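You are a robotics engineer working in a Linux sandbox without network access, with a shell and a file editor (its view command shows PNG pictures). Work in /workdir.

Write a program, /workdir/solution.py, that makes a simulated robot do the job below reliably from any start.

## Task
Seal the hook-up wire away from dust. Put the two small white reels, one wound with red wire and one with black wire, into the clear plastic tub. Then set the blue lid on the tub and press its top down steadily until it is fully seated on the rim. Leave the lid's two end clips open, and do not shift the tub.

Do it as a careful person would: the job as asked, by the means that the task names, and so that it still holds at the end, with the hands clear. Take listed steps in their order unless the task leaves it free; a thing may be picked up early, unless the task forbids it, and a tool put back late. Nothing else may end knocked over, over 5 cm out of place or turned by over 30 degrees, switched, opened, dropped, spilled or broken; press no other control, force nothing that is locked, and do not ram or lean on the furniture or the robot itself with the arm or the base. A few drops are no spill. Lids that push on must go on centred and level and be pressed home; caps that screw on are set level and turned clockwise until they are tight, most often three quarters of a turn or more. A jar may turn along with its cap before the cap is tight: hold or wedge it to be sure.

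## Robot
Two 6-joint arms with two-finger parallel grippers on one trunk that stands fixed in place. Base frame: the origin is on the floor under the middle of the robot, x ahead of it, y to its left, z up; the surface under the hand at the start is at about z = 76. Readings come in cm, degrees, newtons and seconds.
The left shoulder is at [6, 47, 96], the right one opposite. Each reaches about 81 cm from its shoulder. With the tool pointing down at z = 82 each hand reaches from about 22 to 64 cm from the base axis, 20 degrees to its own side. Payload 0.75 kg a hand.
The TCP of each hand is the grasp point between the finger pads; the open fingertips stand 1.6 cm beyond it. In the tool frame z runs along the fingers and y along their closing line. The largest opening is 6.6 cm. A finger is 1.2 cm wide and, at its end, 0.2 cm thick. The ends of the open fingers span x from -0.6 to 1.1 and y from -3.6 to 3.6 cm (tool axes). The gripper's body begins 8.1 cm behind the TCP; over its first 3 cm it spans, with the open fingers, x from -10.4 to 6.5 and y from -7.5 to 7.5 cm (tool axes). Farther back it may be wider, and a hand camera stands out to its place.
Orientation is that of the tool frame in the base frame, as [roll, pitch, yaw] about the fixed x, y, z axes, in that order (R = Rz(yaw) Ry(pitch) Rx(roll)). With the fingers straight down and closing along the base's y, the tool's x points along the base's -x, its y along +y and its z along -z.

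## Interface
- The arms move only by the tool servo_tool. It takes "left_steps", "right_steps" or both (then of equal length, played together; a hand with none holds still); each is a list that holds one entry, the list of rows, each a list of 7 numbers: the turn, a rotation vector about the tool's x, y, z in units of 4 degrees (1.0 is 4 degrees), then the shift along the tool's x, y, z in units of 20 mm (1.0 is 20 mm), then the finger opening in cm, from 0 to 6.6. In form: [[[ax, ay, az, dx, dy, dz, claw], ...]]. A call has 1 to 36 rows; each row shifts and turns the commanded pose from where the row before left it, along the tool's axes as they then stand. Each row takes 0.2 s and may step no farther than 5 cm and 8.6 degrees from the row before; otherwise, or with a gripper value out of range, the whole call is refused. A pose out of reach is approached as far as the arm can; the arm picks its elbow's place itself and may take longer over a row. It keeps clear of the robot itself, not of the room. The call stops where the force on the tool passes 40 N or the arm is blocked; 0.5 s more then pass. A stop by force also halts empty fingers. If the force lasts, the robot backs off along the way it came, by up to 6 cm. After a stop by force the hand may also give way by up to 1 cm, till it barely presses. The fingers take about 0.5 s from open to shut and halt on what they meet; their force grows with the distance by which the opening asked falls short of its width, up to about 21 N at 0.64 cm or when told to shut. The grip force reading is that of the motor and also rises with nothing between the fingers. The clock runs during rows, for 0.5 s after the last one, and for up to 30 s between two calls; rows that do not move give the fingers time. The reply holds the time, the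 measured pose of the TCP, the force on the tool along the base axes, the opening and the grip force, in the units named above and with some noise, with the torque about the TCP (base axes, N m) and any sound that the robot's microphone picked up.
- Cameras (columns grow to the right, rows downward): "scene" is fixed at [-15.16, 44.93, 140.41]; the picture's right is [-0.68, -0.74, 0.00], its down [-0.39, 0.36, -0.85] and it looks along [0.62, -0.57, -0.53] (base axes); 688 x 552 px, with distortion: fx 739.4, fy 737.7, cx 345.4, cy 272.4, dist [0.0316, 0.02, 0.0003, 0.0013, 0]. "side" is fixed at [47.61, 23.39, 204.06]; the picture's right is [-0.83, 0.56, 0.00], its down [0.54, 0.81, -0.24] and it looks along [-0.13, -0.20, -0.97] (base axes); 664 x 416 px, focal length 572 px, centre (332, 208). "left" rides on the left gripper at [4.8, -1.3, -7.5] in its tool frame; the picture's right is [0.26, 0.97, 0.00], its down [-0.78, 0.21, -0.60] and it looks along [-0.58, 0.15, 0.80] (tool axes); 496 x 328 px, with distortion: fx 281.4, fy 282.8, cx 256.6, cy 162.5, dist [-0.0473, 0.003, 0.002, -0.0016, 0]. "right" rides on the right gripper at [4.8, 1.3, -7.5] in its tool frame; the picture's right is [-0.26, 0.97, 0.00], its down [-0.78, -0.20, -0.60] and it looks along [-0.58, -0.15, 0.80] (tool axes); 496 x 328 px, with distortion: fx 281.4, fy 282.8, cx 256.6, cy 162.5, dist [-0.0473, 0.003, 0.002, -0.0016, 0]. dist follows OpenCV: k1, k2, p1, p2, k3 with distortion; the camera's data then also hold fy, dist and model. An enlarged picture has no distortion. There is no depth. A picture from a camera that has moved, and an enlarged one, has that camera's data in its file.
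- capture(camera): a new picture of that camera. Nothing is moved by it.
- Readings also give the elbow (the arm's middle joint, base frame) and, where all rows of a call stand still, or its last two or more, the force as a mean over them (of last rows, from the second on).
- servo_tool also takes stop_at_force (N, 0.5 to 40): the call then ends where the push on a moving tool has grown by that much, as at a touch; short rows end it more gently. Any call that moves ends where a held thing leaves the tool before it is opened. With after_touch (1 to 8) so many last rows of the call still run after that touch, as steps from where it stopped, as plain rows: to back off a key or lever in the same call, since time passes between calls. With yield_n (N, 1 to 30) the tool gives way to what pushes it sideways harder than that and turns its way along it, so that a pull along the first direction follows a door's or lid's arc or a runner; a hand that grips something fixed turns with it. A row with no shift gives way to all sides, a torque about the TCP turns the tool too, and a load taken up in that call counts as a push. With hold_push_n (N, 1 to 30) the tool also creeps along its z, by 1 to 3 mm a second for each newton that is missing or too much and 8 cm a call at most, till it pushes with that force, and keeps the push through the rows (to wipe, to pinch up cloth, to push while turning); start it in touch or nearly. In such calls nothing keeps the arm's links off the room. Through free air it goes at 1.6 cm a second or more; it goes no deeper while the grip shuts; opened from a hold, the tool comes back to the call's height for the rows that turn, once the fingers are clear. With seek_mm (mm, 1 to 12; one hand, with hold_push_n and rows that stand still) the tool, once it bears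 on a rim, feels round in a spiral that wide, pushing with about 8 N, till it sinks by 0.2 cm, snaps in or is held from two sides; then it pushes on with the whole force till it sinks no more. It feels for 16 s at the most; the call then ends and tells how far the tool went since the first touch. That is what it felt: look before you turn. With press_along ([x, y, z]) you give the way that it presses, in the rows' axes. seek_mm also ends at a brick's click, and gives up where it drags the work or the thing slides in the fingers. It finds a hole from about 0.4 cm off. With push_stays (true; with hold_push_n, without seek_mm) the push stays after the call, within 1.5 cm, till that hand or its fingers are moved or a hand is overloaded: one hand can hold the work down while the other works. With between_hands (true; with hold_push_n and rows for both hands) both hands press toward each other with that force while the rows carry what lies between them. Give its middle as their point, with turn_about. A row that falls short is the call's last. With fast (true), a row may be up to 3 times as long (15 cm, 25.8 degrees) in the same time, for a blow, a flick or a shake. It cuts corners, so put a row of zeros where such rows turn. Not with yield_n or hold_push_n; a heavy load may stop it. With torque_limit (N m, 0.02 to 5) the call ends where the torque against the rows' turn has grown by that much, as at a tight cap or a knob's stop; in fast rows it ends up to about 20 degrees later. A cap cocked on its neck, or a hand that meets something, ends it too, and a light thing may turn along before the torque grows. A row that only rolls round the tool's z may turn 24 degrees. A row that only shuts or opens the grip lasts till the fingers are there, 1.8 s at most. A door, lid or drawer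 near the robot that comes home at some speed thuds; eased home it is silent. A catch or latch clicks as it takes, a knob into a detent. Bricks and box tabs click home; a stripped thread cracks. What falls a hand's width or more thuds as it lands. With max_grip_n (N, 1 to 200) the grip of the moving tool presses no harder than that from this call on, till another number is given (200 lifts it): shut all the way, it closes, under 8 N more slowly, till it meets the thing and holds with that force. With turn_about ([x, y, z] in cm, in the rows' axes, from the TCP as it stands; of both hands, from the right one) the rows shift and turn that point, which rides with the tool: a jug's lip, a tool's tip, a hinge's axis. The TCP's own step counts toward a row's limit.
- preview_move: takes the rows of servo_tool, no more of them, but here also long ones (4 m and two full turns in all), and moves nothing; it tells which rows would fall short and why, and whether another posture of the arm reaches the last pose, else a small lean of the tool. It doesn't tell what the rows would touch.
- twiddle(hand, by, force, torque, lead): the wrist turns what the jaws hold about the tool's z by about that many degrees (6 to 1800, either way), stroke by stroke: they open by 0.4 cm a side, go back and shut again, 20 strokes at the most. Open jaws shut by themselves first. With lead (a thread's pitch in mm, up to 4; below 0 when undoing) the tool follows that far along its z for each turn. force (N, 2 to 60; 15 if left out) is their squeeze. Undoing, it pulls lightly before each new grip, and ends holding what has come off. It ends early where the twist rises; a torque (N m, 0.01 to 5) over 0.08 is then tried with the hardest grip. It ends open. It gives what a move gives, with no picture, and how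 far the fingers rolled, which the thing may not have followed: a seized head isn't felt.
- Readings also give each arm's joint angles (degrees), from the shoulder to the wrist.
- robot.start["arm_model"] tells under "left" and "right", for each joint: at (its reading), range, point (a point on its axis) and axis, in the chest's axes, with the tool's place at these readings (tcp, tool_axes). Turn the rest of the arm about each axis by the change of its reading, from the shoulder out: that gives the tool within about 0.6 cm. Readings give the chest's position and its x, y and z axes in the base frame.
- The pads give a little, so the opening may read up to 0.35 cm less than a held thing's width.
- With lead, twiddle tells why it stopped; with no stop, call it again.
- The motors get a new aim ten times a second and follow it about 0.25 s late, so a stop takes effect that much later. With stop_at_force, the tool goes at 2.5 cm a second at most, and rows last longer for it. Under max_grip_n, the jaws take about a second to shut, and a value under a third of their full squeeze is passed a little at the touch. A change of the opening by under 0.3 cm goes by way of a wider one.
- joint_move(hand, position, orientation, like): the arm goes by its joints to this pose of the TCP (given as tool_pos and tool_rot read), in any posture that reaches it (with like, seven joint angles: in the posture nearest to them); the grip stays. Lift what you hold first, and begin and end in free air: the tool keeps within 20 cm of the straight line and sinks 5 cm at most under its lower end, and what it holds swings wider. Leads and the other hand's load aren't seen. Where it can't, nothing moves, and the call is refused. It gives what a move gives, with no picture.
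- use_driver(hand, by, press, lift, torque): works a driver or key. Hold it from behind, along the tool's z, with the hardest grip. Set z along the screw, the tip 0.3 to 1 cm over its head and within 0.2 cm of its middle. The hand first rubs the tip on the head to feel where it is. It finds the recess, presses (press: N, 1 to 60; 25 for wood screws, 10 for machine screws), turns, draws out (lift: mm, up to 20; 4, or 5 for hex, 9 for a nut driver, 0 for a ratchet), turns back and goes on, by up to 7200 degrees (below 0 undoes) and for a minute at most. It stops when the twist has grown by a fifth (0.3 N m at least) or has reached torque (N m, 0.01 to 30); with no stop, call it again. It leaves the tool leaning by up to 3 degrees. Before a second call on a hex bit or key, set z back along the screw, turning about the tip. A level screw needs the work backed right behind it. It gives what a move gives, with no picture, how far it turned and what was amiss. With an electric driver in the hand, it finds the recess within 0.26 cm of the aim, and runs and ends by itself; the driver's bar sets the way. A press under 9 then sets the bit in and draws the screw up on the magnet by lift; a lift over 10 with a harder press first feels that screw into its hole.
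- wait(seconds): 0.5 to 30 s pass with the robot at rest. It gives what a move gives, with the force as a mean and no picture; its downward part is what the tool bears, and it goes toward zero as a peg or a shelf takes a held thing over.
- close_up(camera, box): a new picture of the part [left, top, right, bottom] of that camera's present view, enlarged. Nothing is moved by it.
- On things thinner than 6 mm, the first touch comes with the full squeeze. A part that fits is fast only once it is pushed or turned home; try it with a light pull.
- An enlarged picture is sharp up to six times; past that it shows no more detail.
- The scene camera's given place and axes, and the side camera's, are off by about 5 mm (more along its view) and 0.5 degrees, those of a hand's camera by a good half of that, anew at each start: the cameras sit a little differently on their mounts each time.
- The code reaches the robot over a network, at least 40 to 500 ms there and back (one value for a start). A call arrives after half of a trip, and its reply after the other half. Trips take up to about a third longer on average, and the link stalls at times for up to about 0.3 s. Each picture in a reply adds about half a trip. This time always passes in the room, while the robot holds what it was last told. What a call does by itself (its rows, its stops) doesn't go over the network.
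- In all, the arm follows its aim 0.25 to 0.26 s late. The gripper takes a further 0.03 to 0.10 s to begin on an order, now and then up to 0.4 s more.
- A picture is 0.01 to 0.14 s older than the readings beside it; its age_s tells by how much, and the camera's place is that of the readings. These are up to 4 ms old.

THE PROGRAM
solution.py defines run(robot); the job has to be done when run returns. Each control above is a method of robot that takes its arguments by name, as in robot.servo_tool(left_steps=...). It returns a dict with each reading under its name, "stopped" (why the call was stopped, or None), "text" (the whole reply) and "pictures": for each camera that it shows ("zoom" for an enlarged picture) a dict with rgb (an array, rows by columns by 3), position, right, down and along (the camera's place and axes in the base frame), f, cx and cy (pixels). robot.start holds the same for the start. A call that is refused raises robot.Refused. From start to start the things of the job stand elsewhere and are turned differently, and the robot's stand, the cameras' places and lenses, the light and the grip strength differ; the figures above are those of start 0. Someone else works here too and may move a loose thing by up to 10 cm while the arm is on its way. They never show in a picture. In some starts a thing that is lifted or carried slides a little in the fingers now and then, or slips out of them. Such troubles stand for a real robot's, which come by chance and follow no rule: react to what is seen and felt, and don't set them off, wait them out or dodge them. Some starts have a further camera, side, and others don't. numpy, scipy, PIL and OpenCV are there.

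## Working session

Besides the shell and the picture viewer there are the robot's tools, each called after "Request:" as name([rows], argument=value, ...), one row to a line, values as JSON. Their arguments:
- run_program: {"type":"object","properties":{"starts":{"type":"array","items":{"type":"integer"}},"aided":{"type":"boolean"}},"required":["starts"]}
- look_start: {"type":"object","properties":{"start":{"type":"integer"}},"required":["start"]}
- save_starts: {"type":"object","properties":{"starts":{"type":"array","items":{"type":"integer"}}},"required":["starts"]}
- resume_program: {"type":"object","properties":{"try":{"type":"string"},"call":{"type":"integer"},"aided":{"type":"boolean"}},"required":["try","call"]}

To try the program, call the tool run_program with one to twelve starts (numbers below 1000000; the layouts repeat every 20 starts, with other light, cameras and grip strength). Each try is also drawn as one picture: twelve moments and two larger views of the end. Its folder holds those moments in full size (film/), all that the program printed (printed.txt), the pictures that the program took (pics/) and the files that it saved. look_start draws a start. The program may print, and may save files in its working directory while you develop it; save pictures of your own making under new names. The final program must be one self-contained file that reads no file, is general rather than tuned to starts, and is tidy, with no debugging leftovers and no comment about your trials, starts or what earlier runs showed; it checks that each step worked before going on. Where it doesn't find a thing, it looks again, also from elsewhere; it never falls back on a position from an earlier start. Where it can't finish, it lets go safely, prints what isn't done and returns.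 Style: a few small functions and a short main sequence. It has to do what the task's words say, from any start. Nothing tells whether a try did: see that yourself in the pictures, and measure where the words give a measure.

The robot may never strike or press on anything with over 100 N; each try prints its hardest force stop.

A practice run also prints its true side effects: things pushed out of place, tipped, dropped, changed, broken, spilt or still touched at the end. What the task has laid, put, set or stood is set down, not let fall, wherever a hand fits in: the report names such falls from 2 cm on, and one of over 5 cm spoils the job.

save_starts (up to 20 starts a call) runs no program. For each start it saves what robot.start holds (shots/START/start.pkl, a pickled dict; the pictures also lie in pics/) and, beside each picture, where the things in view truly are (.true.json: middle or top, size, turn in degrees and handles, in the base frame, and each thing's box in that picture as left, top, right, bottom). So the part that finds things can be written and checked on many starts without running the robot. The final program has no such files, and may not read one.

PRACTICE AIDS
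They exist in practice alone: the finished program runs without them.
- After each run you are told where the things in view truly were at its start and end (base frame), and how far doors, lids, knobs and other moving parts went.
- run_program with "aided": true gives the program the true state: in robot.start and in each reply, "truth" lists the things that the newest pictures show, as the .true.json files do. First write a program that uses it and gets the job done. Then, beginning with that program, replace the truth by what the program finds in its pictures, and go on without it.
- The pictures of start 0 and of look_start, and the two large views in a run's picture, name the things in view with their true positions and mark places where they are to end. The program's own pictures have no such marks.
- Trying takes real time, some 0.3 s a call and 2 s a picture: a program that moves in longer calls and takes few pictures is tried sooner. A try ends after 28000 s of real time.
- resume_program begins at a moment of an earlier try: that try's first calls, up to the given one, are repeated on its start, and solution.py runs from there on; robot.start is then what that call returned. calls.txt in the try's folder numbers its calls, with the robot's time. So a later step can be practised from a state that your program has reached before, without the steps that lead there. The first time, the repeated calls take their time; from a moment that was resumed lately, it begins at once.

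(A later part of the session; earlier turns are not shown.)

View /workdir/pics/scenes0.png

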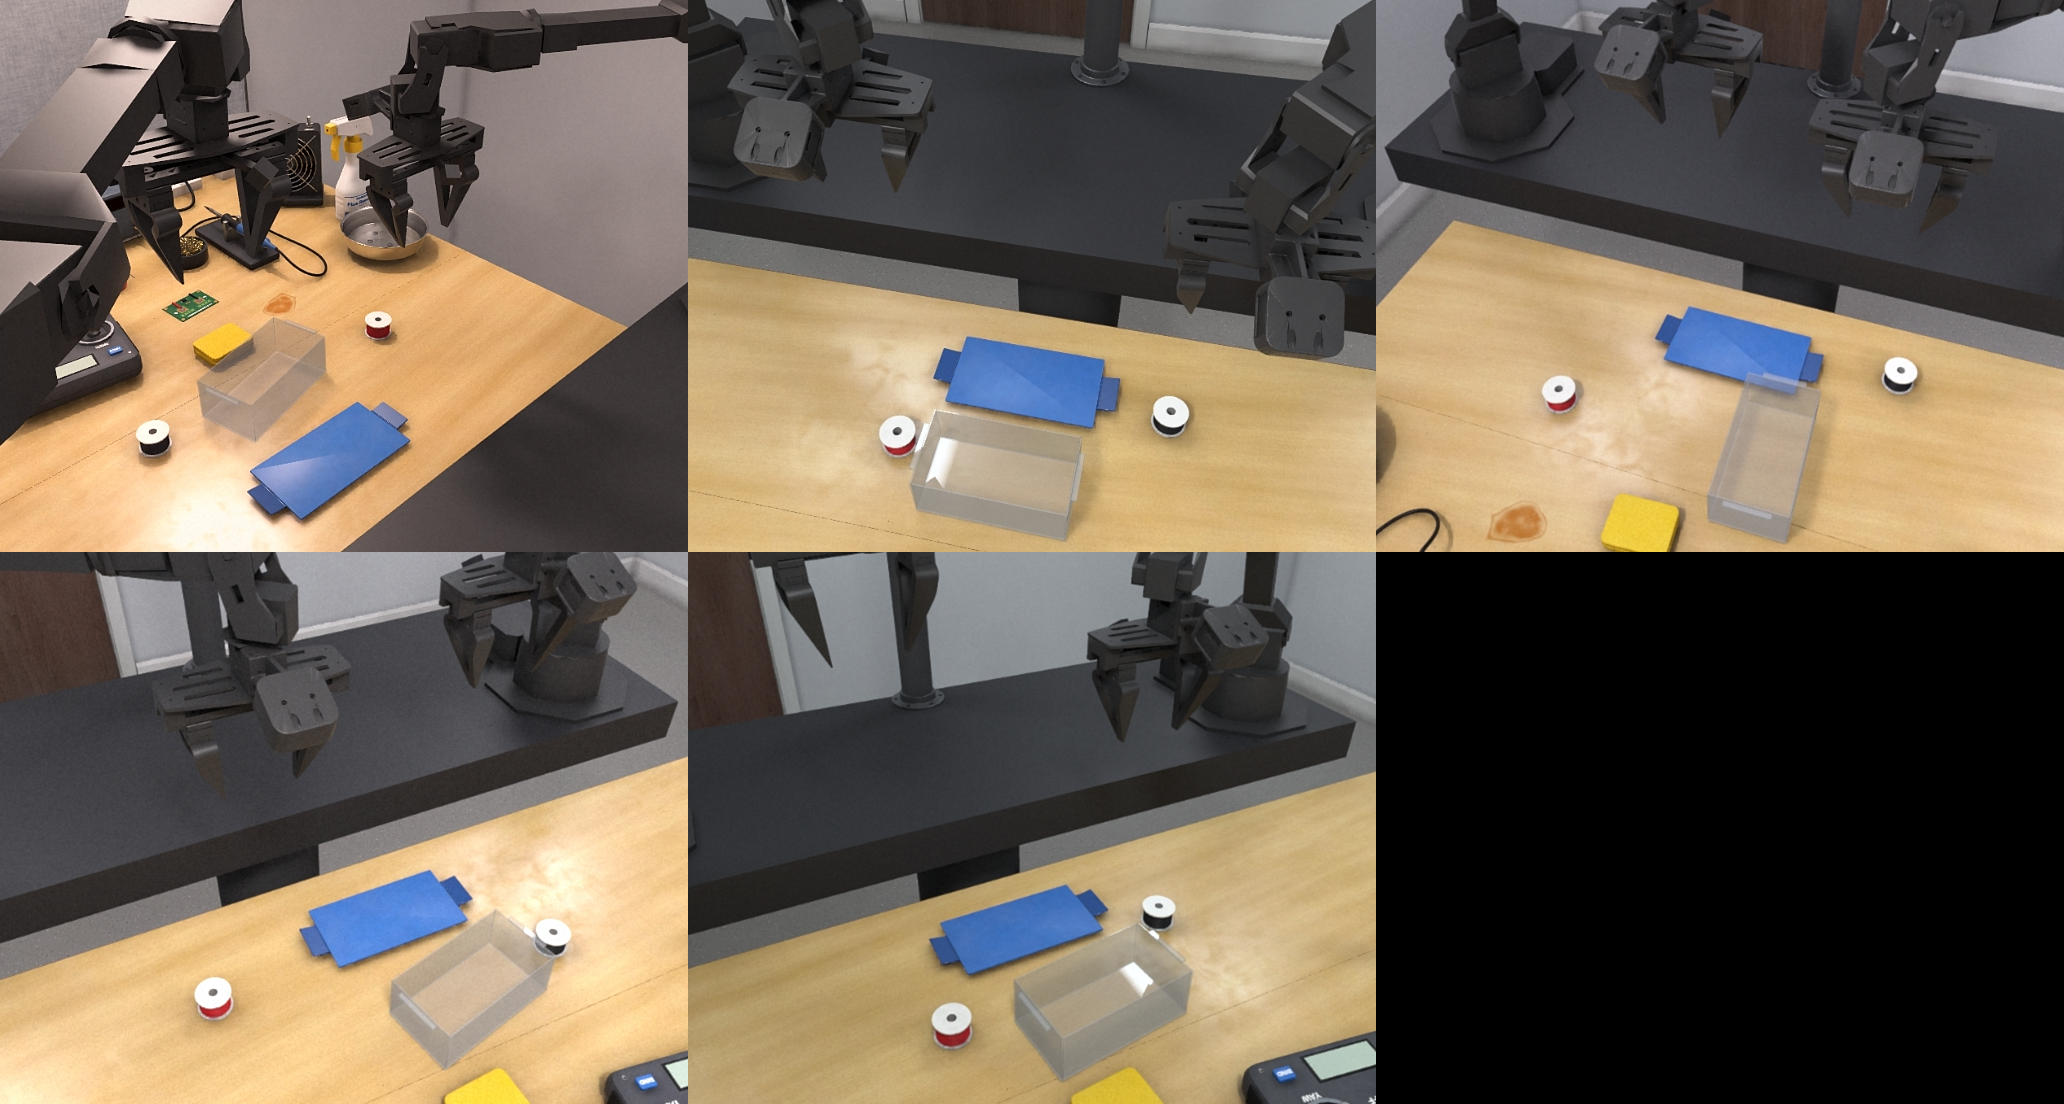

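View /workdir/pics/scenes1.png

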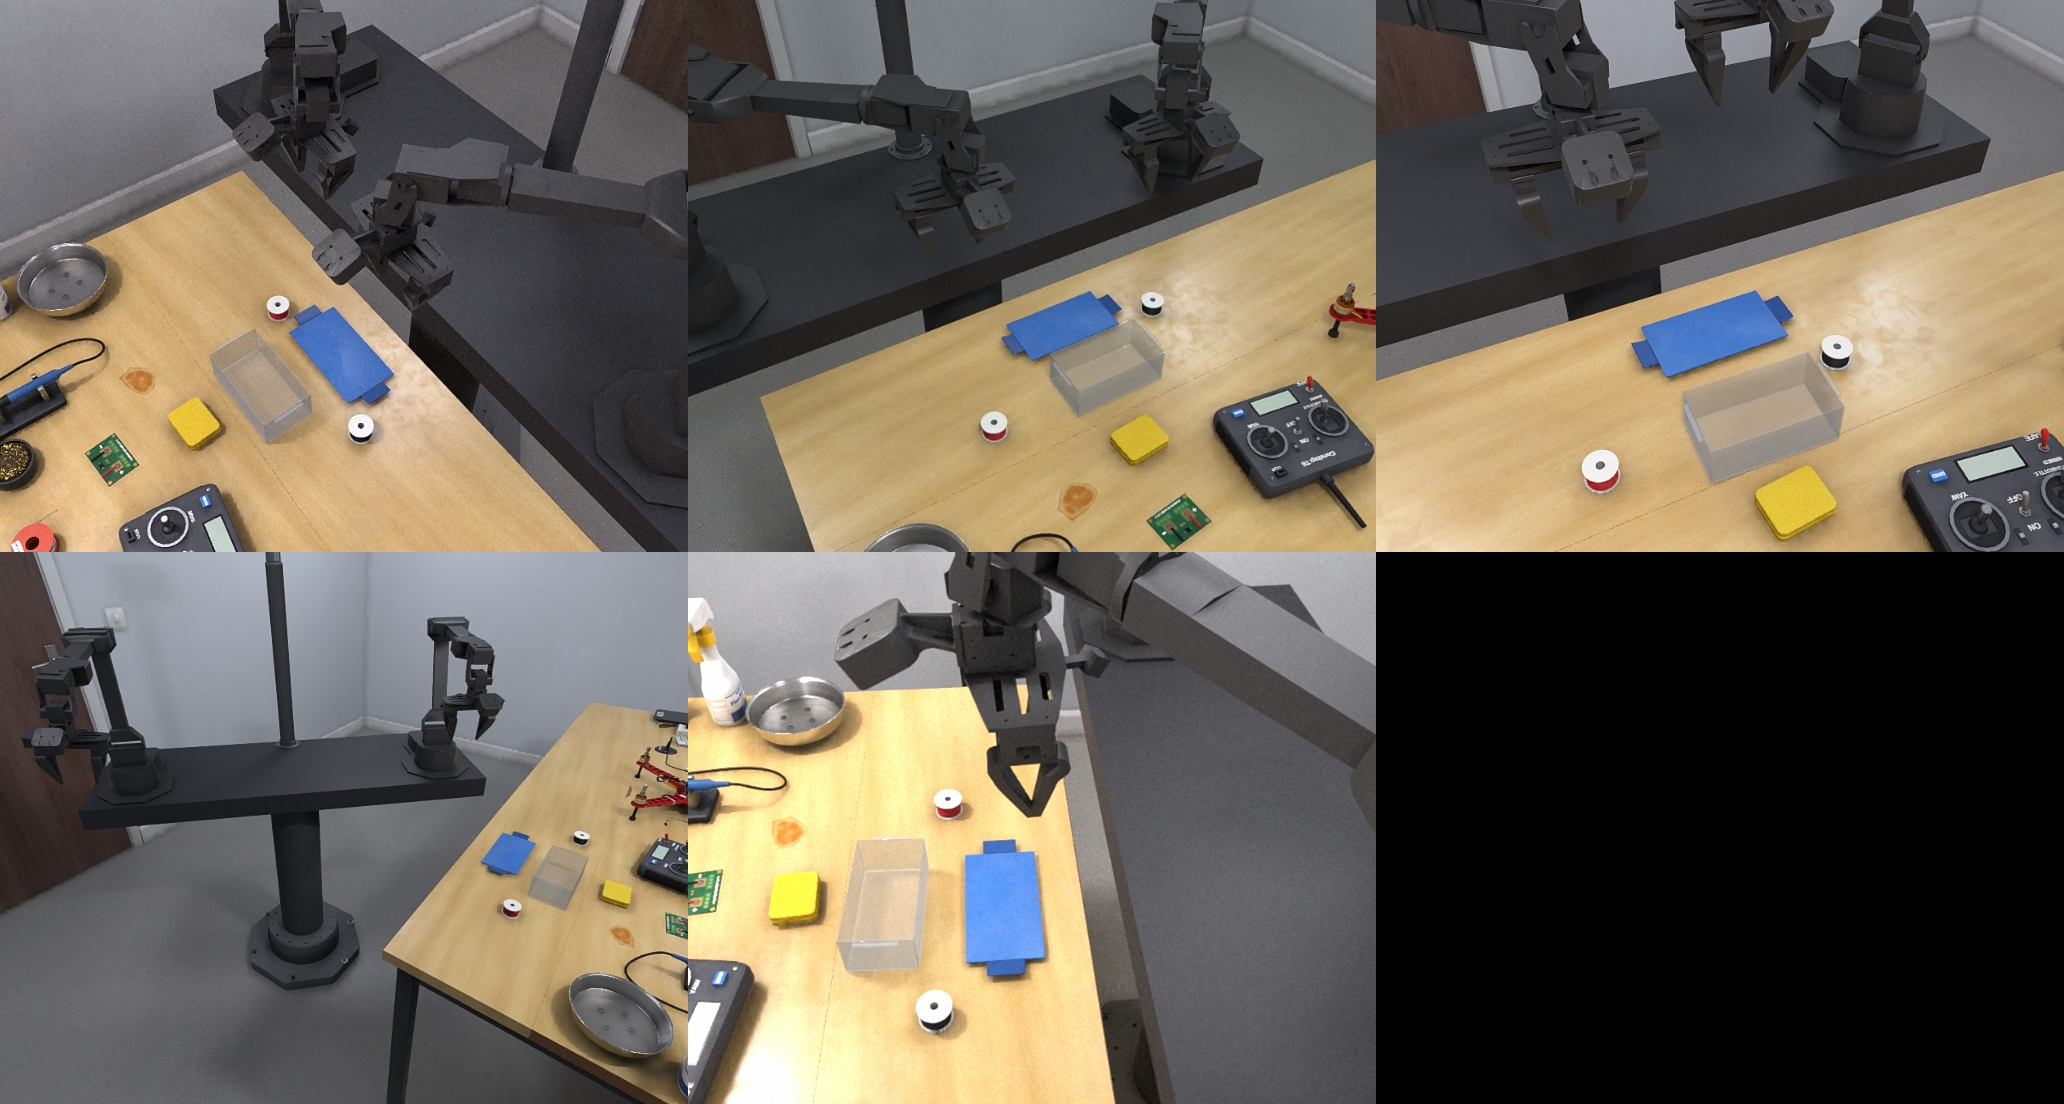

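View /workdir/pics/scenes2.png

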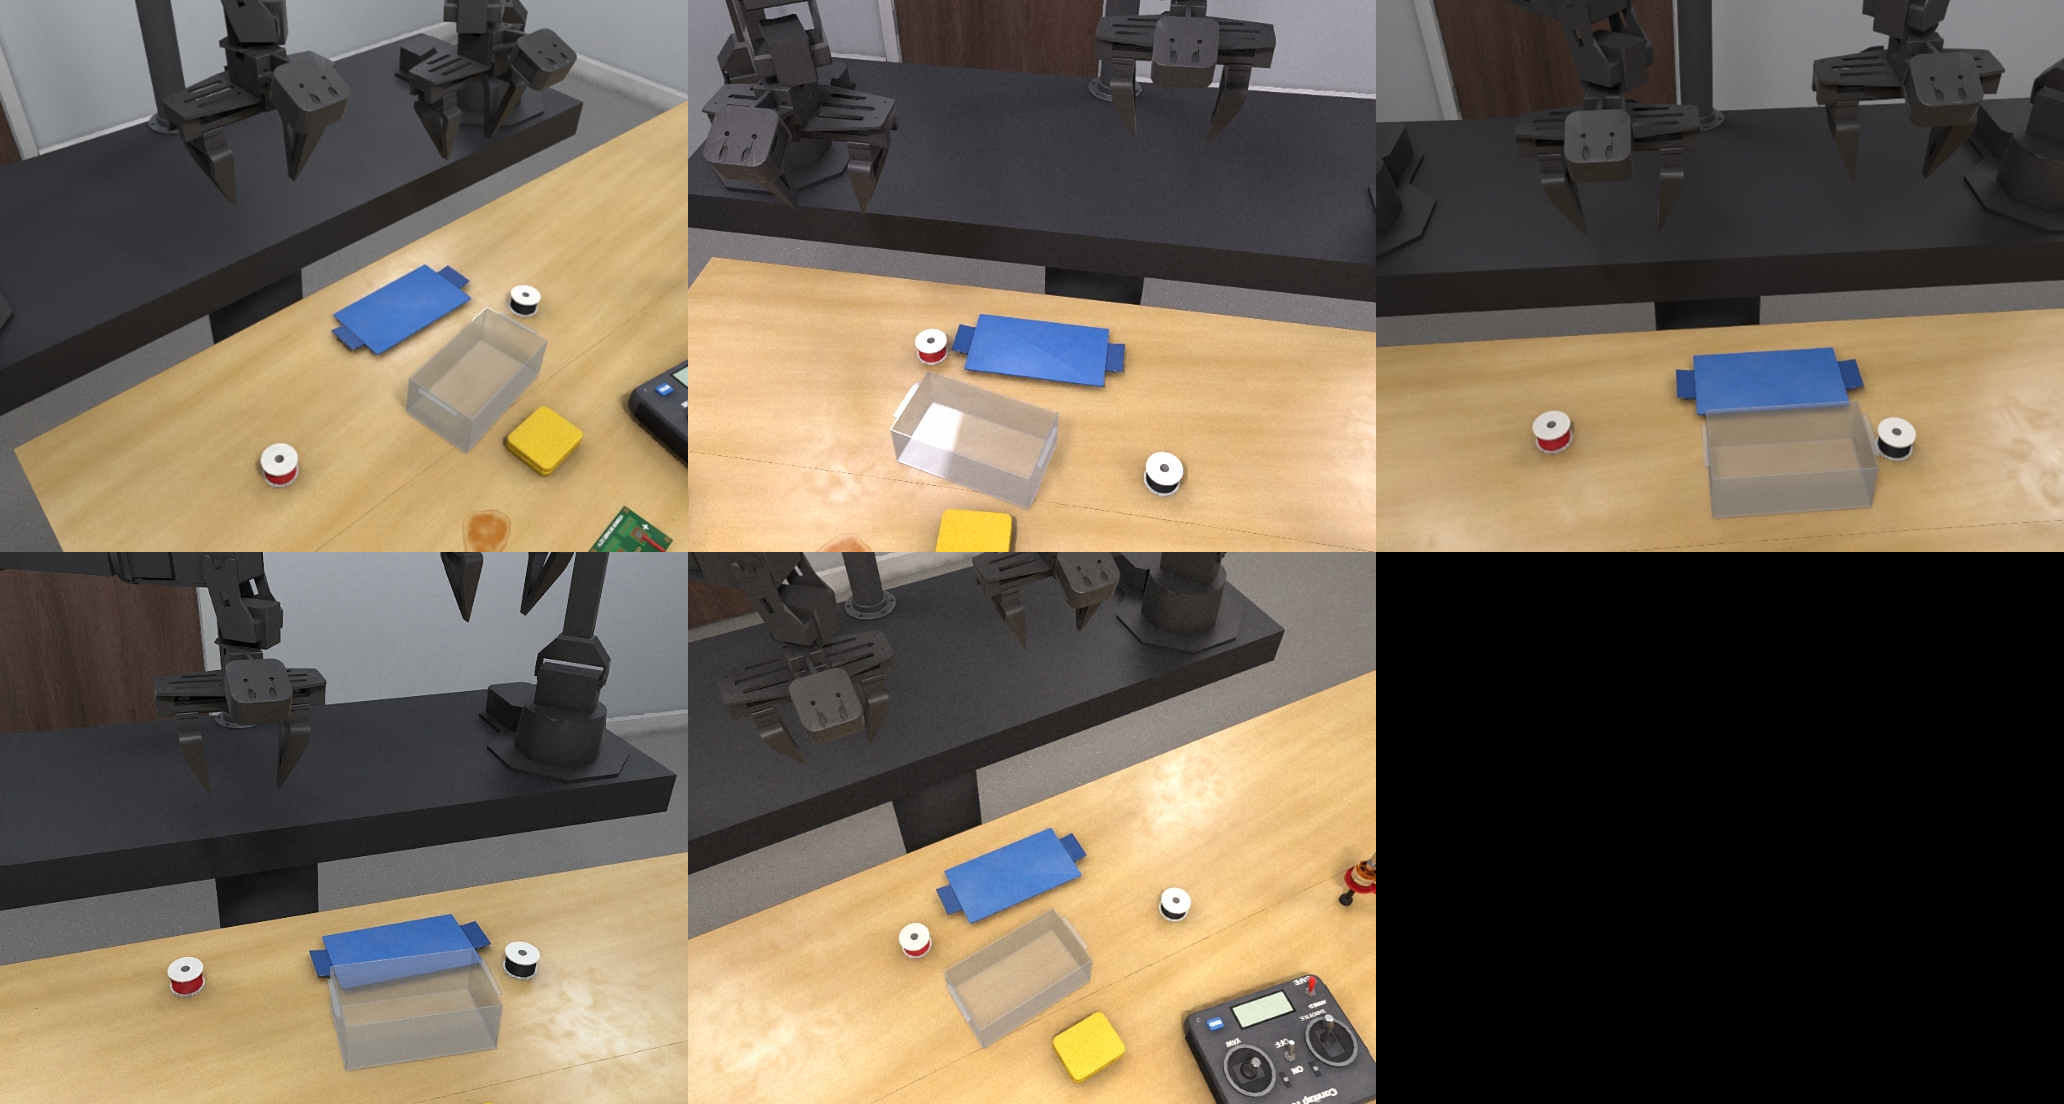

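View /workdir/pics/scenes3.png

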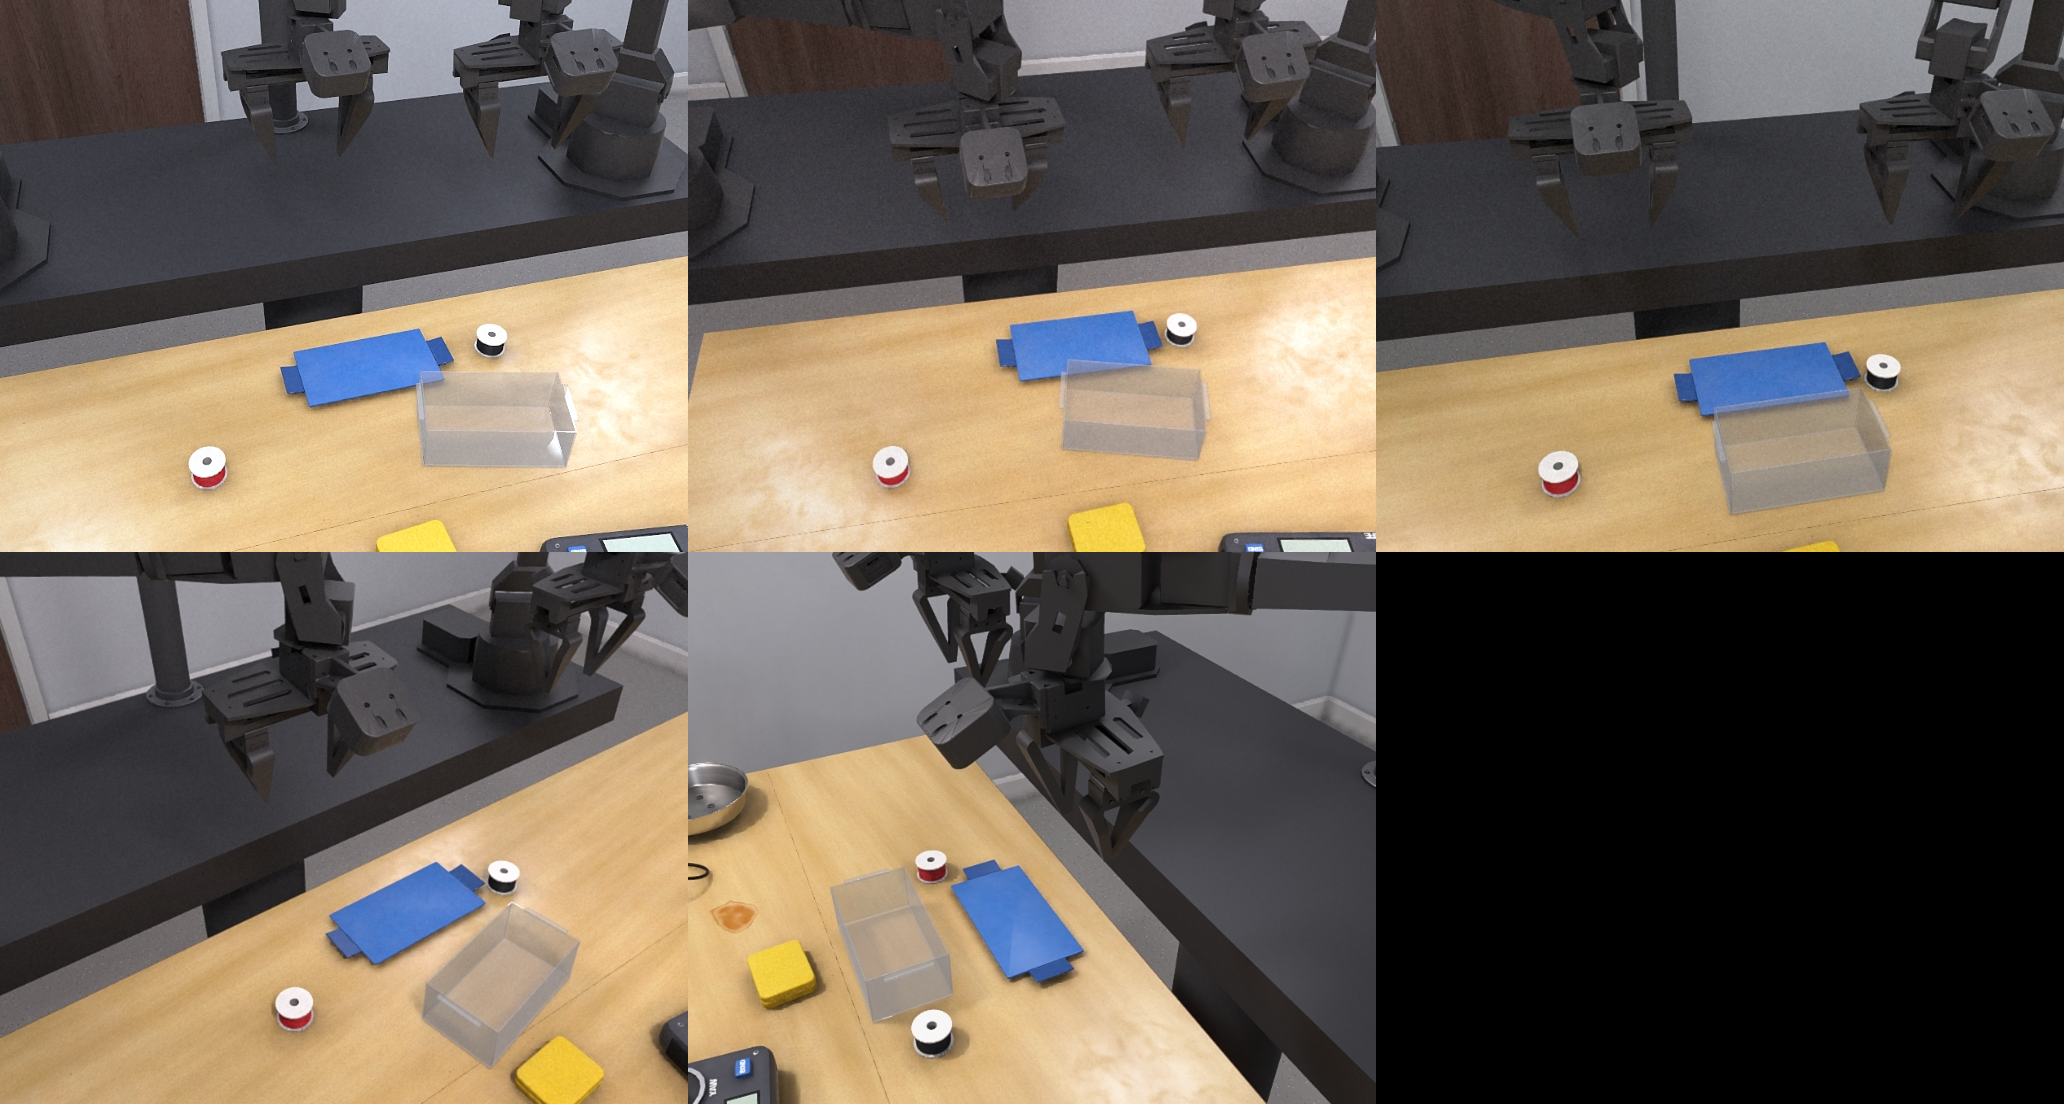

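```bash
cd /workdir; mkdir -p exp; cat > exp/lib0.py <<'E'
import numpy as np, cv2, pickle
from scipy.spatial.transform import Rotation as Rot
np.set_printoptions(precision=2, suppress=True, linewidth=160)
def down(yaw):
    return Rot.from_euler('z', yaw, degrees=True).as_matrix() @ np.diag([-1., 1, -1])
class Arm:
    def __init__(s, robot, side):
        s.r, s.side = robot, side
        s.last = robot.start
        s.p, s.R = s.meas()
        s.claw = s.last[side+'_opening']
    def meas(s):
        return np.array(s.last[s.side+'_tool_pos']), Rot.from_euler('xyz', s.last[s.side+'_tool_rot'], degrees=True).as_matrix()
    def rows(s, p, R, claw, step=3., turn=7., still=0):
        rv = Rot.from_matrix(s.R.T @ R).as_rotvec(degrees=True)
        d = np.array(p) - s.p
        n = int(max(1, np.ceil(np.linalg.norm(d)/step), np.ceil(np.linalg.norm(rv)/turn)))
        rows = []; Rc = s.R
        for i in range(n):
            rows.append([*map(float, rv/n/4), *map(float, Rc.T @ d/n/2), float(claw)])
            Rc = Rc @ Rot.from_rotvec(rv/n, degrees=True).as_matrix()
        return rows + [[0,0,0,0,0,0,float(claw)]]*still
    def go(s, p=None, R=None, claw=None, step=3., turn=7., still=0, tag='', **kw):
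        p = s.p if p is None else np.array(p, float); R = s.R if R is None else R
        s.claw = s.claw if claw is None else claw
        rows = s.rows(p, R, s.claw, step, turn, still)
        for i in range(0, len(rows), 36):
            s.last = s.r.servo_tool(**{s.side+'_steps': [rows[i:i+36]]}, **kw)
        s.p, s.R = p, R
        mp, mR = s.meas()
        l = s.last
        print(tag, 't', l['time'], 'cmd', p, 'err', mp-p, 'rerr', Rot.from_matrix(mR @ R.T).as_rotvec(degrees=True), 'F', l[s.side+'_wrist_force'], 'open', l[s.side+'_opening'], l[s.side+'_grasp_force'], 'stop', l['stopped'], list(l['pictures']))
        return l
def truth(rep):
    return {t['name']: t for t in (rep.get('truth') or [])}
E
cat exp/lib0.py > solution.py; cat >> solution.py <<'E'
def run(robot):
    print(type(robot.start['truth']), robot.start['truth'])
    print([a for a in dir(robot) if not a.startswith('_')])
    r = robot.close_up(camera='scene', box=[240, 390, 420, 530]); print({k:v for k,v in r.items() if k not in ('pictures','truth')}); print({k:(v if k!='rgb' else v.shape) for k,v in r['pictures']['zoom'].items()})
    r = robot.close_up(camera='scene', box=[240, 455, 330, 525]); print({k:(v if k!='rgb' else v.shape) for k,v in r['pictures']['zoom'].items()})
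    r = robot.close_up(camera='scene', box=[180, 305, 350, 450]); print({k:(v if k!='rgb' else v.shape) for k,v in r['pictures']['zoom'].items()})
    L = Arm(robot, 'left')
    l = L.go([32, 14.6, 95], down(0)); print(l['text'])
    L.go(still=2); L.go(still=2)
    L.go([32, 14.6, 88], down(90))
    L.go([32, 14.6, 82], down(90))
    r = robot.close_up(camera='left', box=[124, 0, 372, 164]); print({k:(v if k!='rgb' else v.shape) for k,v in r['pictures']['zoom'].items()})
    r = robot.capture(camera='left'); print(r['text'])
    r = robot.capture(camera='scene')
    r = robot.close_up(camera='left', box=[0, 0, 496, 328]); print({k:(v if k!='rgb' else v.shape) for k,v in r['pictures']['zoom'].items()})
    for k in range(5): L.go(L.p+[0.1,0,0])
    for k in range(5): L.go(L.p+[-0.1,0,0])
    for k in range(5): L.go(L.p+[0,0,0.2])
E
```

```text
(no output)
```

Request:
run_program(starts=[0], aided=true)

```text
start 0: the program ran to its end; ended at 30 s after 27 calls; force stops 0; side effects: none; picture: runs/002_start0/film.png
truly, at the start (base frame, cm): red wire reel middle [45.7, -16.0, 77.2], turned -177.0 degrees; spares tub middle [46.2, 3.7, 79.0], turned -75.0 degrees; black wire reel middle [47.9, 18.9, 77.2], turned -9.0 degrees; right lid clip middle [32.0, -4.5, 76.7], turned to 99.9 degrees (shut 0.0, open 100.0); tub lid middle [32.0, 5.0, 76.3], turned -90.0 degrees; left lid clip middle [32.0, 14.5, 76.7], turned to 99.9 degrees (shut 0.0, open 100.0); sponge middle [57.5, 2.5, 76.9]; transmitter bind button middle [62.4, 15.7, 80.2], slid to -0.0 (shut 0.0, open 0.2); steel parts dish middle [62.5, -34.0, 78.1], turned -90.0 degrees; red arming switch middle [63.6, 27.9, 81.4], turned to -22.0 degrees (shut -22.0, open 22.0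); green power board middle [70.0, 0.0, 76.2], turned -84.0 degrees
truly, at the end (base frame, cm): red wire reel middle [45.7, -16.0, 77.2], turned -177.0 degrees; spares tub middle [46.2, 3.7, 79.0], turned -75.0 degrees; black wire reel middle [47.9, 18.9, 77.2], turned -9.0 degrees; left lid clip middle [32.0, 14.5, 76.7], turned to 99.9 degrees (shut 0.0, open 100.0); tub lid middle [32.0, 5.0, 76.3], turned -90.0 degrees; right lid clip middle [32.0, -4.5, 76.7], turned to 99.9 degrees (shut 0.0, open 100.0); sponge middle [57.5, 2.5, 76.9]; transmitter bind button middle [62.4, 15.7, 80.2], slid to -0.0 (shut 0.0, open 0.2); yaw stick middle [68.1, 15.9, 82.3], turned to 0.0 degrees (shut -26.0, open 26.0); radio transmitter middle [71.9, 20.4, 78.3], turned -98.0 degrees; throttle stick middle [68.1, 26.0, 81.9], turned to -26.0 degrees (shut -26.0, open 26.0); green power board middle [70.0, 0.0, 76.2], turned -84.0 degrees; steel parts dish middle [62.5, -34.0, 78.1], turned -90.0 degrees
truly, parts that move: right lid clip turns from 0 (shut) to 100 (open) degrees: 99.9 at the start, 99.9 to 99.9 on the way, 99.9 at the end; left lid clip turns from 0 (shut) to 100 (open) degrees: 99.9 at the start, 99.9 to 99.9 on the way, 99.9 at the end; transmitter bind button slides from 0 (shut) to 2 (open) mm: -0 at the start, -0 to -0 on the way, -0 at the end; red arming switch turns from -22 (shut) to 22 (open) degrees: -22 at the start, -22 to -22 on the way, -22 at the end; yaw stick turns from -26 (shut) to 26 (open) degrees: 0 at the start, 0 to 0 on the way, 0 at the end; throttle stick turns from -26 (shut) to 26 (open) degrees: -26 at the start, -26 to -26 on the way, -26 at the end
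 14.6 88. ] err [ 0.12 -0.29  0.69] rerr [-0.7 -0.5 -0.3] F [0.9, -2.4, 6.6] open 6.6 0.0 stop None []
 t 11.3 cmd [32.  14.6 82. ] err [ 0.09 -0.15  0.72] rerr [-0.7 -0.6 -0.1] F [3.0, -3.4, 6.1] open 6.6 0.1 stop None []
{'position': array([33.25,  9.72, 90.2 ]), 'right': array([-0.97, -0.26, -0.01]), 'down': array([-0.21,  0.78,  0.58]), 'along': array([-0.14,  0.57, -0.81]), 'f': 542.8, 'cx': 264.4, 'cy': 321.3, 'age_s': 0.034, 'rgb': (324, 496, 3)}
taken
{'position': array([33.24,  9.75, 90.16]), 'right': array([-0.97, -0.26, -0.01]), 'down': array([-0.21,  0.78,  0.59]), 'along': array([-0.14,  0.57, -0.81]), 'f': 264.2, 'cx': 255.0, 'cy': 161.7, 'age_s': 0.017, 'rgb': (324, 496, 3)}
 t 14.5 cmd [32.1 14.6 82. ] err [ 0.03 -0.01  0.46] rerr [-0.5 -0.4  0. ] F [-4.8, 3.8, 3.8] open 6.6 0.0 stop None []
 t 15.6 cmd [32.2 14.6 82. ] err [-0.06  0.03  0.35] rerr [-0.4 -0.4  0. ] F [-7.3, 8.5, 2.6] open 6.6 0.0 stop None []
 t 16.7 cmd [32.3 14.6 82. ] err [-0.04  0.09  0.29] rerr [-0.4 -0.3  0.1] F [-9.6, 11.5, 1.2] open 6.6 0.1 stop None []
 t 17.7 cmd [32.4 14.6 82. ] err [-0.04  0.04  0.25] rerr [-0.4 -0.4  0.1] F [-10.4, 11.4, 1.1] open 6.6 0.3 stop None []
 t 18.8 cmd [32.5 14.6 82. ] err [-0.12  0.02  0.28] rerr [-0.4 -0.4  0.1] F [-10.2, 11.9, 1.6] open 6.6 0.1 stop None []
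 t 20.0 cmd [32.4 14.6 82. ] err [-0.02 -0.01  0.29] rerr [-0.3 -0.3  0.1] F [-9.3, 11.9, 0.8] open 6.6 0.2 stop None []
 t 21.0 cmd [32.3 14.6 82. ] err [ 0.1  -0.03  0.3 ] rerr [-0.4 -0.4  0.1] F [-5.1, 7.6, 1.0] open 6.6 0.0 stop None []
 t 22.1 cmd [32.2 14.6 82. ] err [ 0.19 -0.04  0.32] rerr [-0.4 -0.4  0.1] F [-1.7, 4.7, 3.0] open 6.6 0.0 stop None []
 t 23.2 cmd [32.1 14.6 82. ] err [ 0.24 -0.09  0.3 ] rerr [-0.3 -0.4  0. ] F [0.7, -0.9, 2.8] open 6.6 0.1 stop None []
 t 24.2 cmd [32.  14.6 82. ] err [ 0.21 -0.07  0.23] rerr [-0.3 -0.3  0. ] F [5.2, -5.2, 3.2] open 6.6 0.0 stop None []
 t 25.3 cmd [32.  14.6 82.2] err [ 0.17 -0.03  0.  ] rerr [-0.2 -0.2  0. ] F [0.0, 1.1, 0.6] open 6.6 0.0 stop None []
 t 26.3 cmd [32.  14.6 82.4] err [ 0.13  0.01 -0.2 ] rerr [ 0.  -0.1  0. ] F [-0.8, -0.2, -1.9] open 6.6 0.1 stop None []
 t 27.4 cmd [32.  14.6 82.6] err [ 0.02  0.07 -0.39] rerr [0.2 0.1 0. ] F [-1.8, 2.9, -3.6] open 6.6 0.1 stop None []
 t 28.5 cmd [32.  14.6 82.8] err [-0.07  0.12 -0.56] rerr [0.4 0.3 0. ] F [-0.1, 1.9, -5.4] open 6.6 0.0 stop None []
 t 29.6 cmd [32.  14.6 83. ] err [-0.12  0.18 -0.74] rerr [0.6 0.4 0. ] F [-1.4, 1.0, -5.3] open 6.6 0.1 stop None []
```

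```bash
cd /workdir; ls runs/002_start0 runs/002_start0/pics; cut -c1-600 runs/002_start0/printed.txt | head -40; head -12 runs/002_start0/calls.txt | cut -c1-200; python3 -c "
from PIL import Image
import glob
fs=sorted(glob.glob('runs/002_start0/pics/*zoom.png'))
print(fs)
W=Image.new('RGB',(688*2,552*2))
for j,f in enumerate(fs[:3]+fs[4:5]):
    W.paste(Image.open(f),((j%2)*688,(j//2)*552))
W.save('pics/a.png')
"
```

```text
runs/002_start0:
calls.txt
film
film.png
pics
printed.txt
solution.py

runs/002_start0/pics:
000_left.json
000_left.png
000_right.json
000_right.png
000_scene.json
000_scene.png
000_side.json
000_side.png
001_zoom.json
001_zoom.png
002_zoom.json
002_zoom.png
003_zoom.json
003_zoom.png
011_zoom.json
011_zoom.png
012_left.json
012_left.png
013_scene.json
013_scene.png
014_zoom.json
014_zoom.png
<class 'list'> [{'name': 'red wire reel', 'centre': [45.7, -16.0, 77.2], 'size': [3.8, 3.7, 2.4], 'yaw': -177.0, 'tilt': 0, 'foot_top_z': [76.0, 78.3]}, {'name': 'spares tub', 'centre': [46.2, 3.7, 79.0], 'size': [16.6, 8.4, 6.0], 'yaw': -75.0, 'tilt': 0, 'foot_top_z': [76.0, 82.0]}, {'name': 'black wire reel', 'centre': [47.9, 18.9, 77.2], 'size': [3.8, 3.7, 2.4], 'yaw': -9.0, 'tilt': 0, 'foot_top_z': [76.0, 78.3]}, {'name': 'right lid clip', 'centre': [32.0, -4.5, 76.7], 'handles': [[32.0, -5.3, 76.9]], 'moves': 'turns', 'axis': [-1.0, 0.0, 0.0], 'pivot': [32.0, -3.6, 76.5], 'now': 99.9, 'sh
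['Refused', 'start']
{'stopped': None, 'text': '3.83 times; it has an f, cx and cy of its own', '3.83 times; it has an f, cx and cy of its own': ''}
{'position': array([-15.16,  44.93, 140.41]), 'right': array([-0.68, -0.74,  0.  ]), 'down': array([-0.39,  0.36, -0.85]), 'along': array([ 0.62, -0.57, -0.53]), 'f': 2830.4, 'cx': 402.9, 'cy': -443.5, 'age_s': 0.05, 'rgb': (548, 688, 3)}
{'position': array([-15.16,  44.93, 140.41]), 'right': array([-0.68, -0.74,  0.  ]), 'down': array([-0.39,  0.36, -0.85]), 'along': array([ 0.62, -0.57, -0.53]), 'f': 5668.5, 'cx': 806.4, 'cy': -1392.5, 'age_s': 0.071, 'rgb': (548, 688, 3)}
{'position': array([-15.16,  44.93, 140.41]), 'right': array([-0.68, -0.74,  0.  ]), 'down': array([-0.39,  0.36, -0.85]), 'along': array([ 0.62, -0.57, -0.53]), 'f': 2793.9, 'cx': 647.4, 'cy': -123.4, 'age_s': 0.085, 'rgb': (548, 688, 3)}
 t 3.5 cmd [32.  14.6 95. ] err [ 0.11 -0.12  1.05] rerr [-0.5 -0.4 -0.2] F [2.3, -2.0, 6.2] open 6.6 0.1 stop None []
time: 3.5
left_tool_pos: [32.11, 14.48, 96.05]
left_tool_rot: [-179.5, 0.4, 179.8]
left_wrist_force: [2.3, -2.0, 6.2]
left_torque: [0.27, 0.27, -0.06]
left_opening: 6.6
left_grasp_force: 0.1
left_joint angles: [51.2, 13.0, 0.0, 92.2, 0.0, 74.2, 51.0]
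left_elbow: [13.93, 37.21, 123.9]
right_tool_pos: [33.74, -10.75, 100.56]
right_tool_rot: [-179.5, -0.3, -179.9]
right_wrist_force: [0.7, 1.0, 1.2]
right_torque: [-0.17, 0.24, -0.01]
right_opening: 6.6
right_grasp_force: 0.1
right_joint angles: [52.6, 20.1, 0.0, 73.0, 0.0, 87.6, 52.5]
right_elbow: [15.7, -34.39, 122.09]
left joints allow a turn about the tool's z of: [220.0, -120.0]
chest position: [-0.02, -0.02, 95.99]
chest axes: [[1.0, 0.0, 0.0], [0.0, 1.0, 0.0], [0.0, 0.0, 1.0]]
 t 5.0 cmd [32.  14.6 95. ] err [ 0.09 -0.18  0.95] rerr [-0.4 -0.4 -0.2] F [1.3, -0.8, 4.8] open 6.6 0.0 stop None []
 t 6.5 cmd [32.  14.6 95. ] err [ 0.07 -0.17  0.91] rerr [-0.4 -0.3 -0.2] F [0.8, 0.1, 5.1] open 6.6 0.0 stop None []
 t 10.0 cmd [32.  14.6 88. ] err [ 0.12 -0.29  0.69] rerr [-0.7 -0.5 -0.3] F [0.9, -2.4, 6.6] open 6.6 0.0 stop None []
 t 11.3 cmd [32.  14.6 82. ] err [ 0.09 -0.15  0.72] rerr [-0.7 -0.6 -0.1] F [3.0, -3.4, 6.1] open 6.6 0.1 stop None []
{'position': array([33.25,  9.72, 90.2 ]), 'right': array([-0.97, -0.26, -0.01]), 'down': array([-0.21,  0.78,  0.58]), 'along': array([-0.14,  0.57, -0.81]), 'f': 542.8, 'cx': 264.4, 'cy': 321.3, 'age_s': 0.034, 'rgb': (324, 496, 3)}
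taken
{'position': array([33.24,  9.75, 90.16]), 'right': array([-0.97, -0.26, -0.01]), 'down': array([-0.21,  0.78,  0.59]), 'along': array([-0.14,  0.57, -0.81]), 'f': 264.2, 'cx': 255.0, 'cy': 161.7, 'age_s': 0.017, 'rgb': (324, 496, 3)}
 t 14.5 cmd [32.1 14.6 82. ] err [ 0.03 -0.01  0.46] rerr [-0.5 -0.4  0. ] F [-4.8, 3.8, 3.8] open 6.6 0.0 stop None []
 t 15.6 cmd [32.2 14.6 82. ] err [-0.06  0.03  0.35] rerr [-0.4 -0.4  0. ] F [-7.3, 8.5, 2.6] open 6.6 0.0 stop None []
 t 16.7 cmd [32.3 14.6 82. ] err [-0.04  0.09  0.29] rerr [-0.4 -0.3  0.1] F [-9.6, 11.5, 1.2] open 6.6 0.1 stop None []
 t 17.7 cmd [32.4 14.6 82. ] err [-0.04  0.04  0.25] rerr [-0.4 -0.4  0.1] F [-10.4, 11.4, 1.1] open 6.6 0.3 stop None []
 t 18.8 cmd [32.5 14.6 82. ] err [-0.12  0.02  0.28] rerr [-0.4 -0.4  0.1] F [-10.2, 11.9, 1.6] open 6.6 0.1 stop None []
 t 20.0 cmd [32.4 14.6 82. ] err [-0.02 -0.01  0.29] rerr [-0.3 -0.3  0.1] F [-9.3, 11.9, 0.8] open 6.6 0.2 stop None []
1 0.2 s close_up
2 0.7 s close_up
3 1.3 s close_up
4 3.5 s servo_tool
5 5.0 s servo_tool
6 6.5 s servo_tool
7 10.0 s servo_tool
8 11.3 s servo_tool
9 11.7 s close_up
10 12.2 s capture
11 12.7 s capture
12 13.2 s close_up
['runs/002_start0/pics/001_zoom.png', 'runs/002_start0/pics/002_zoom.png', 'runs/002_start0/pics/003_zoom.png', 'runs/002_start0/pics/011_zoom.png', 'runs/002_start0/pics/014_zoom.png']
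```

View /workdir/pics/a.png

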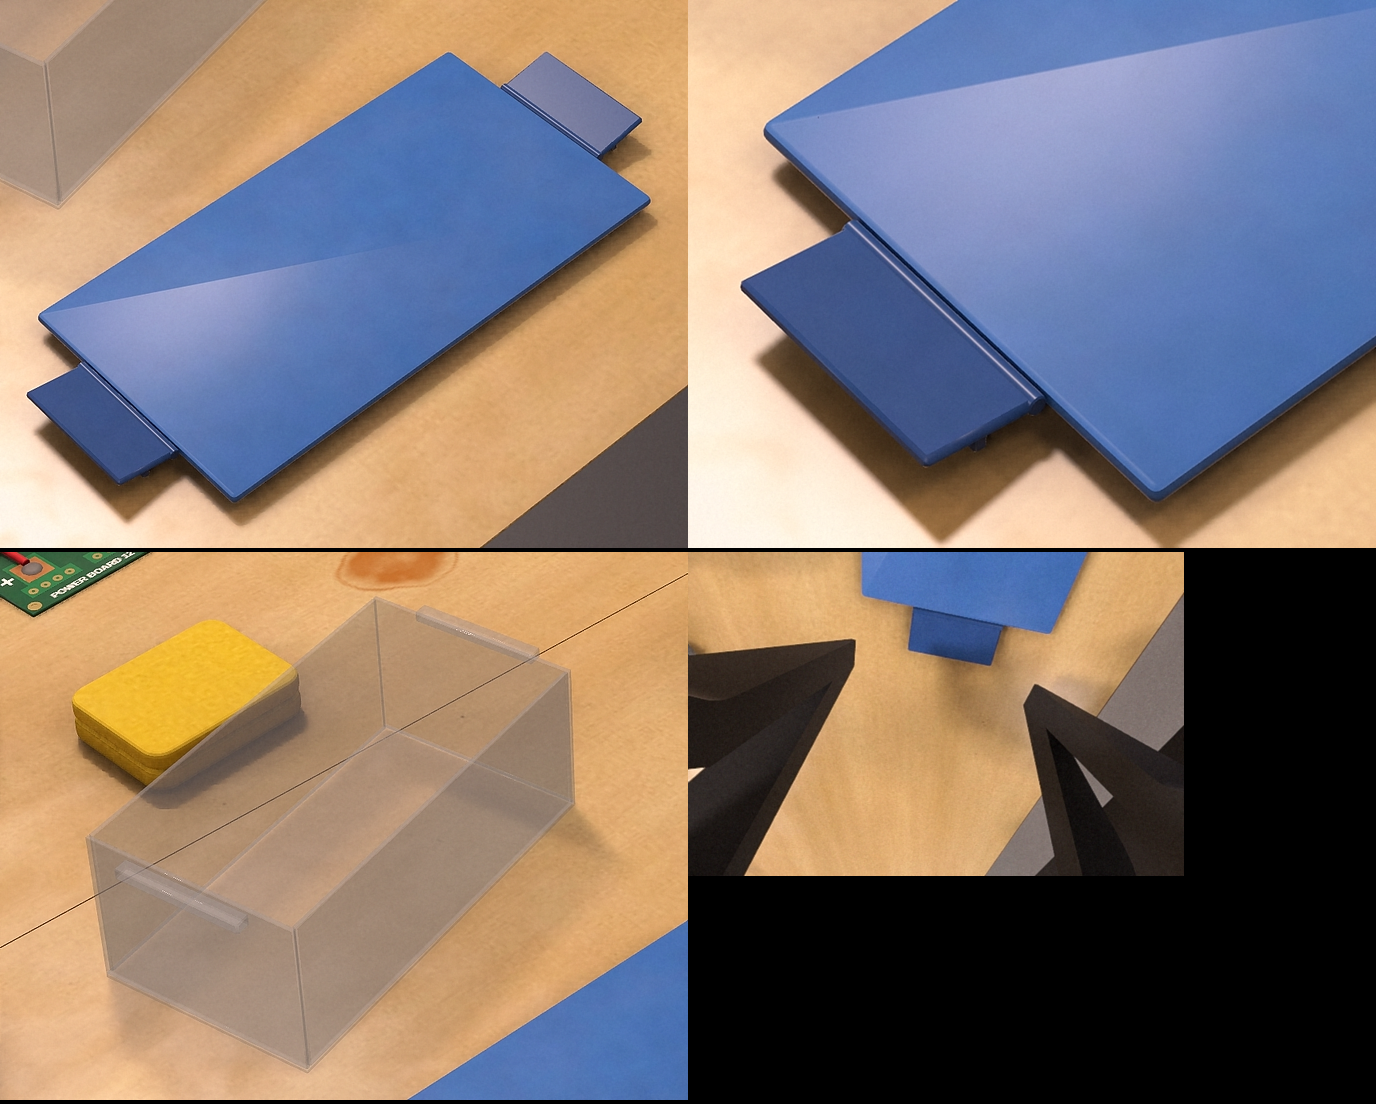

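```bash
cd /workdir; cat >> exp/lib0.py <<'E'
def proj(c, P):
    d = np.array(P, float) - c['position']; z = d @ c['along']
    return np.stack([c['cx'] + c['f']*(d@c['right'])/z, c['cy'] + c['f']*(d@c['down'])/z], -1)
def zoom(robot, cam, P, half):
    c = robot.start['pictures'][cam]; u = proj(c, P); h = half*c['f']/np.linalg.norm(np.array(P)-c['position'])
    H, W = c['rgb'].shape[:2]
    r = robot.close_up(camera=cam, box=[int(max(0,u[0]-h)), int(max(0,u[1]-h*.8)), int(min(W,u[0]+h)), int(min(H,u[1]+h*.8))])
    T = truth(r)
    print('   ', {n: (T[n]['centre'], T[n].get('yaw'), T[n].get('tilt'), T[n].get('now')) for n in ['tub lid', 'left lid clip', 'right lid clip', 'spares tub'] if n in T})
    return r
E
cat > mont.py <<'E'
import sys,glob
from PIL import Image, ImageDraw
# usage: mont.py cols cellw files...
cols=int(sys.argv[1]); w=int(sys.argv[2]); fs=sys.argv[3:]
ims=[Image.open(f).convert('RGB') for f in fs]
ims=[i.resize((w,int(i.height*w/i.width)),Image.LANCZOS) for i in ims]
rows=[ims[i:i+cols] for i in range(0,len(ims),cols)]
W=Image.new('RGB',(w*cols,sum(max(i.height for i in r) for r in rows)))
y=0;k=0
for r in rows:
    for j,i in enumerate(r):
        W.paste(i,(j*w,y)); ImageDraw.Draw(W).text((j*w+3,y+3),fs[k].replace('runs/','').replace('pics/',''),fill=(0,255,0)); k+=1
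    y+=max(i.height for i in r)
W.save('pics/a.png')
E
cat exp/lib0.py > solution.py; cat >> solution.py <<'E'
def run(robot):
    T = truth(robot.start); c = np.array(T['left lid clip']['centre'])
    L = Arm(robot, 'left')
    L.go([c[0], c[1], 88], down(-90))
    L.go([c[0], c[1], 80], still=2)
    robot.capture(camera='left'); zoom(robot, 'scene', c, 8)
    L.go([c[0], c[1], 77.3], step=.5, still=2)
    robot.capture(camera='left'); zoom(robot, 'scene', c, 8)
    L.go(claw=0, still=2)
    robot.capture(camera='left'); zoom(robot, 'scene', c, 8)
    L.go([c[0], c[1], 81], step=.3, still=2)
    robot.capture(camera='left'); zoom(robot, 'scene', c+[0,-8,3], 16)
    L.go([c[0], c[1], 88], step=.5, still=2)
    robot.capture(camera='left'); zoom(robot, 'scene', c+[0,-8,6], 16)
    robot.wait(seconds=10)
    robot.capture(camera='left'); zoom(robot, 'scene', c+[0,-8,6], 16)
E
```

```text
(no output)
```

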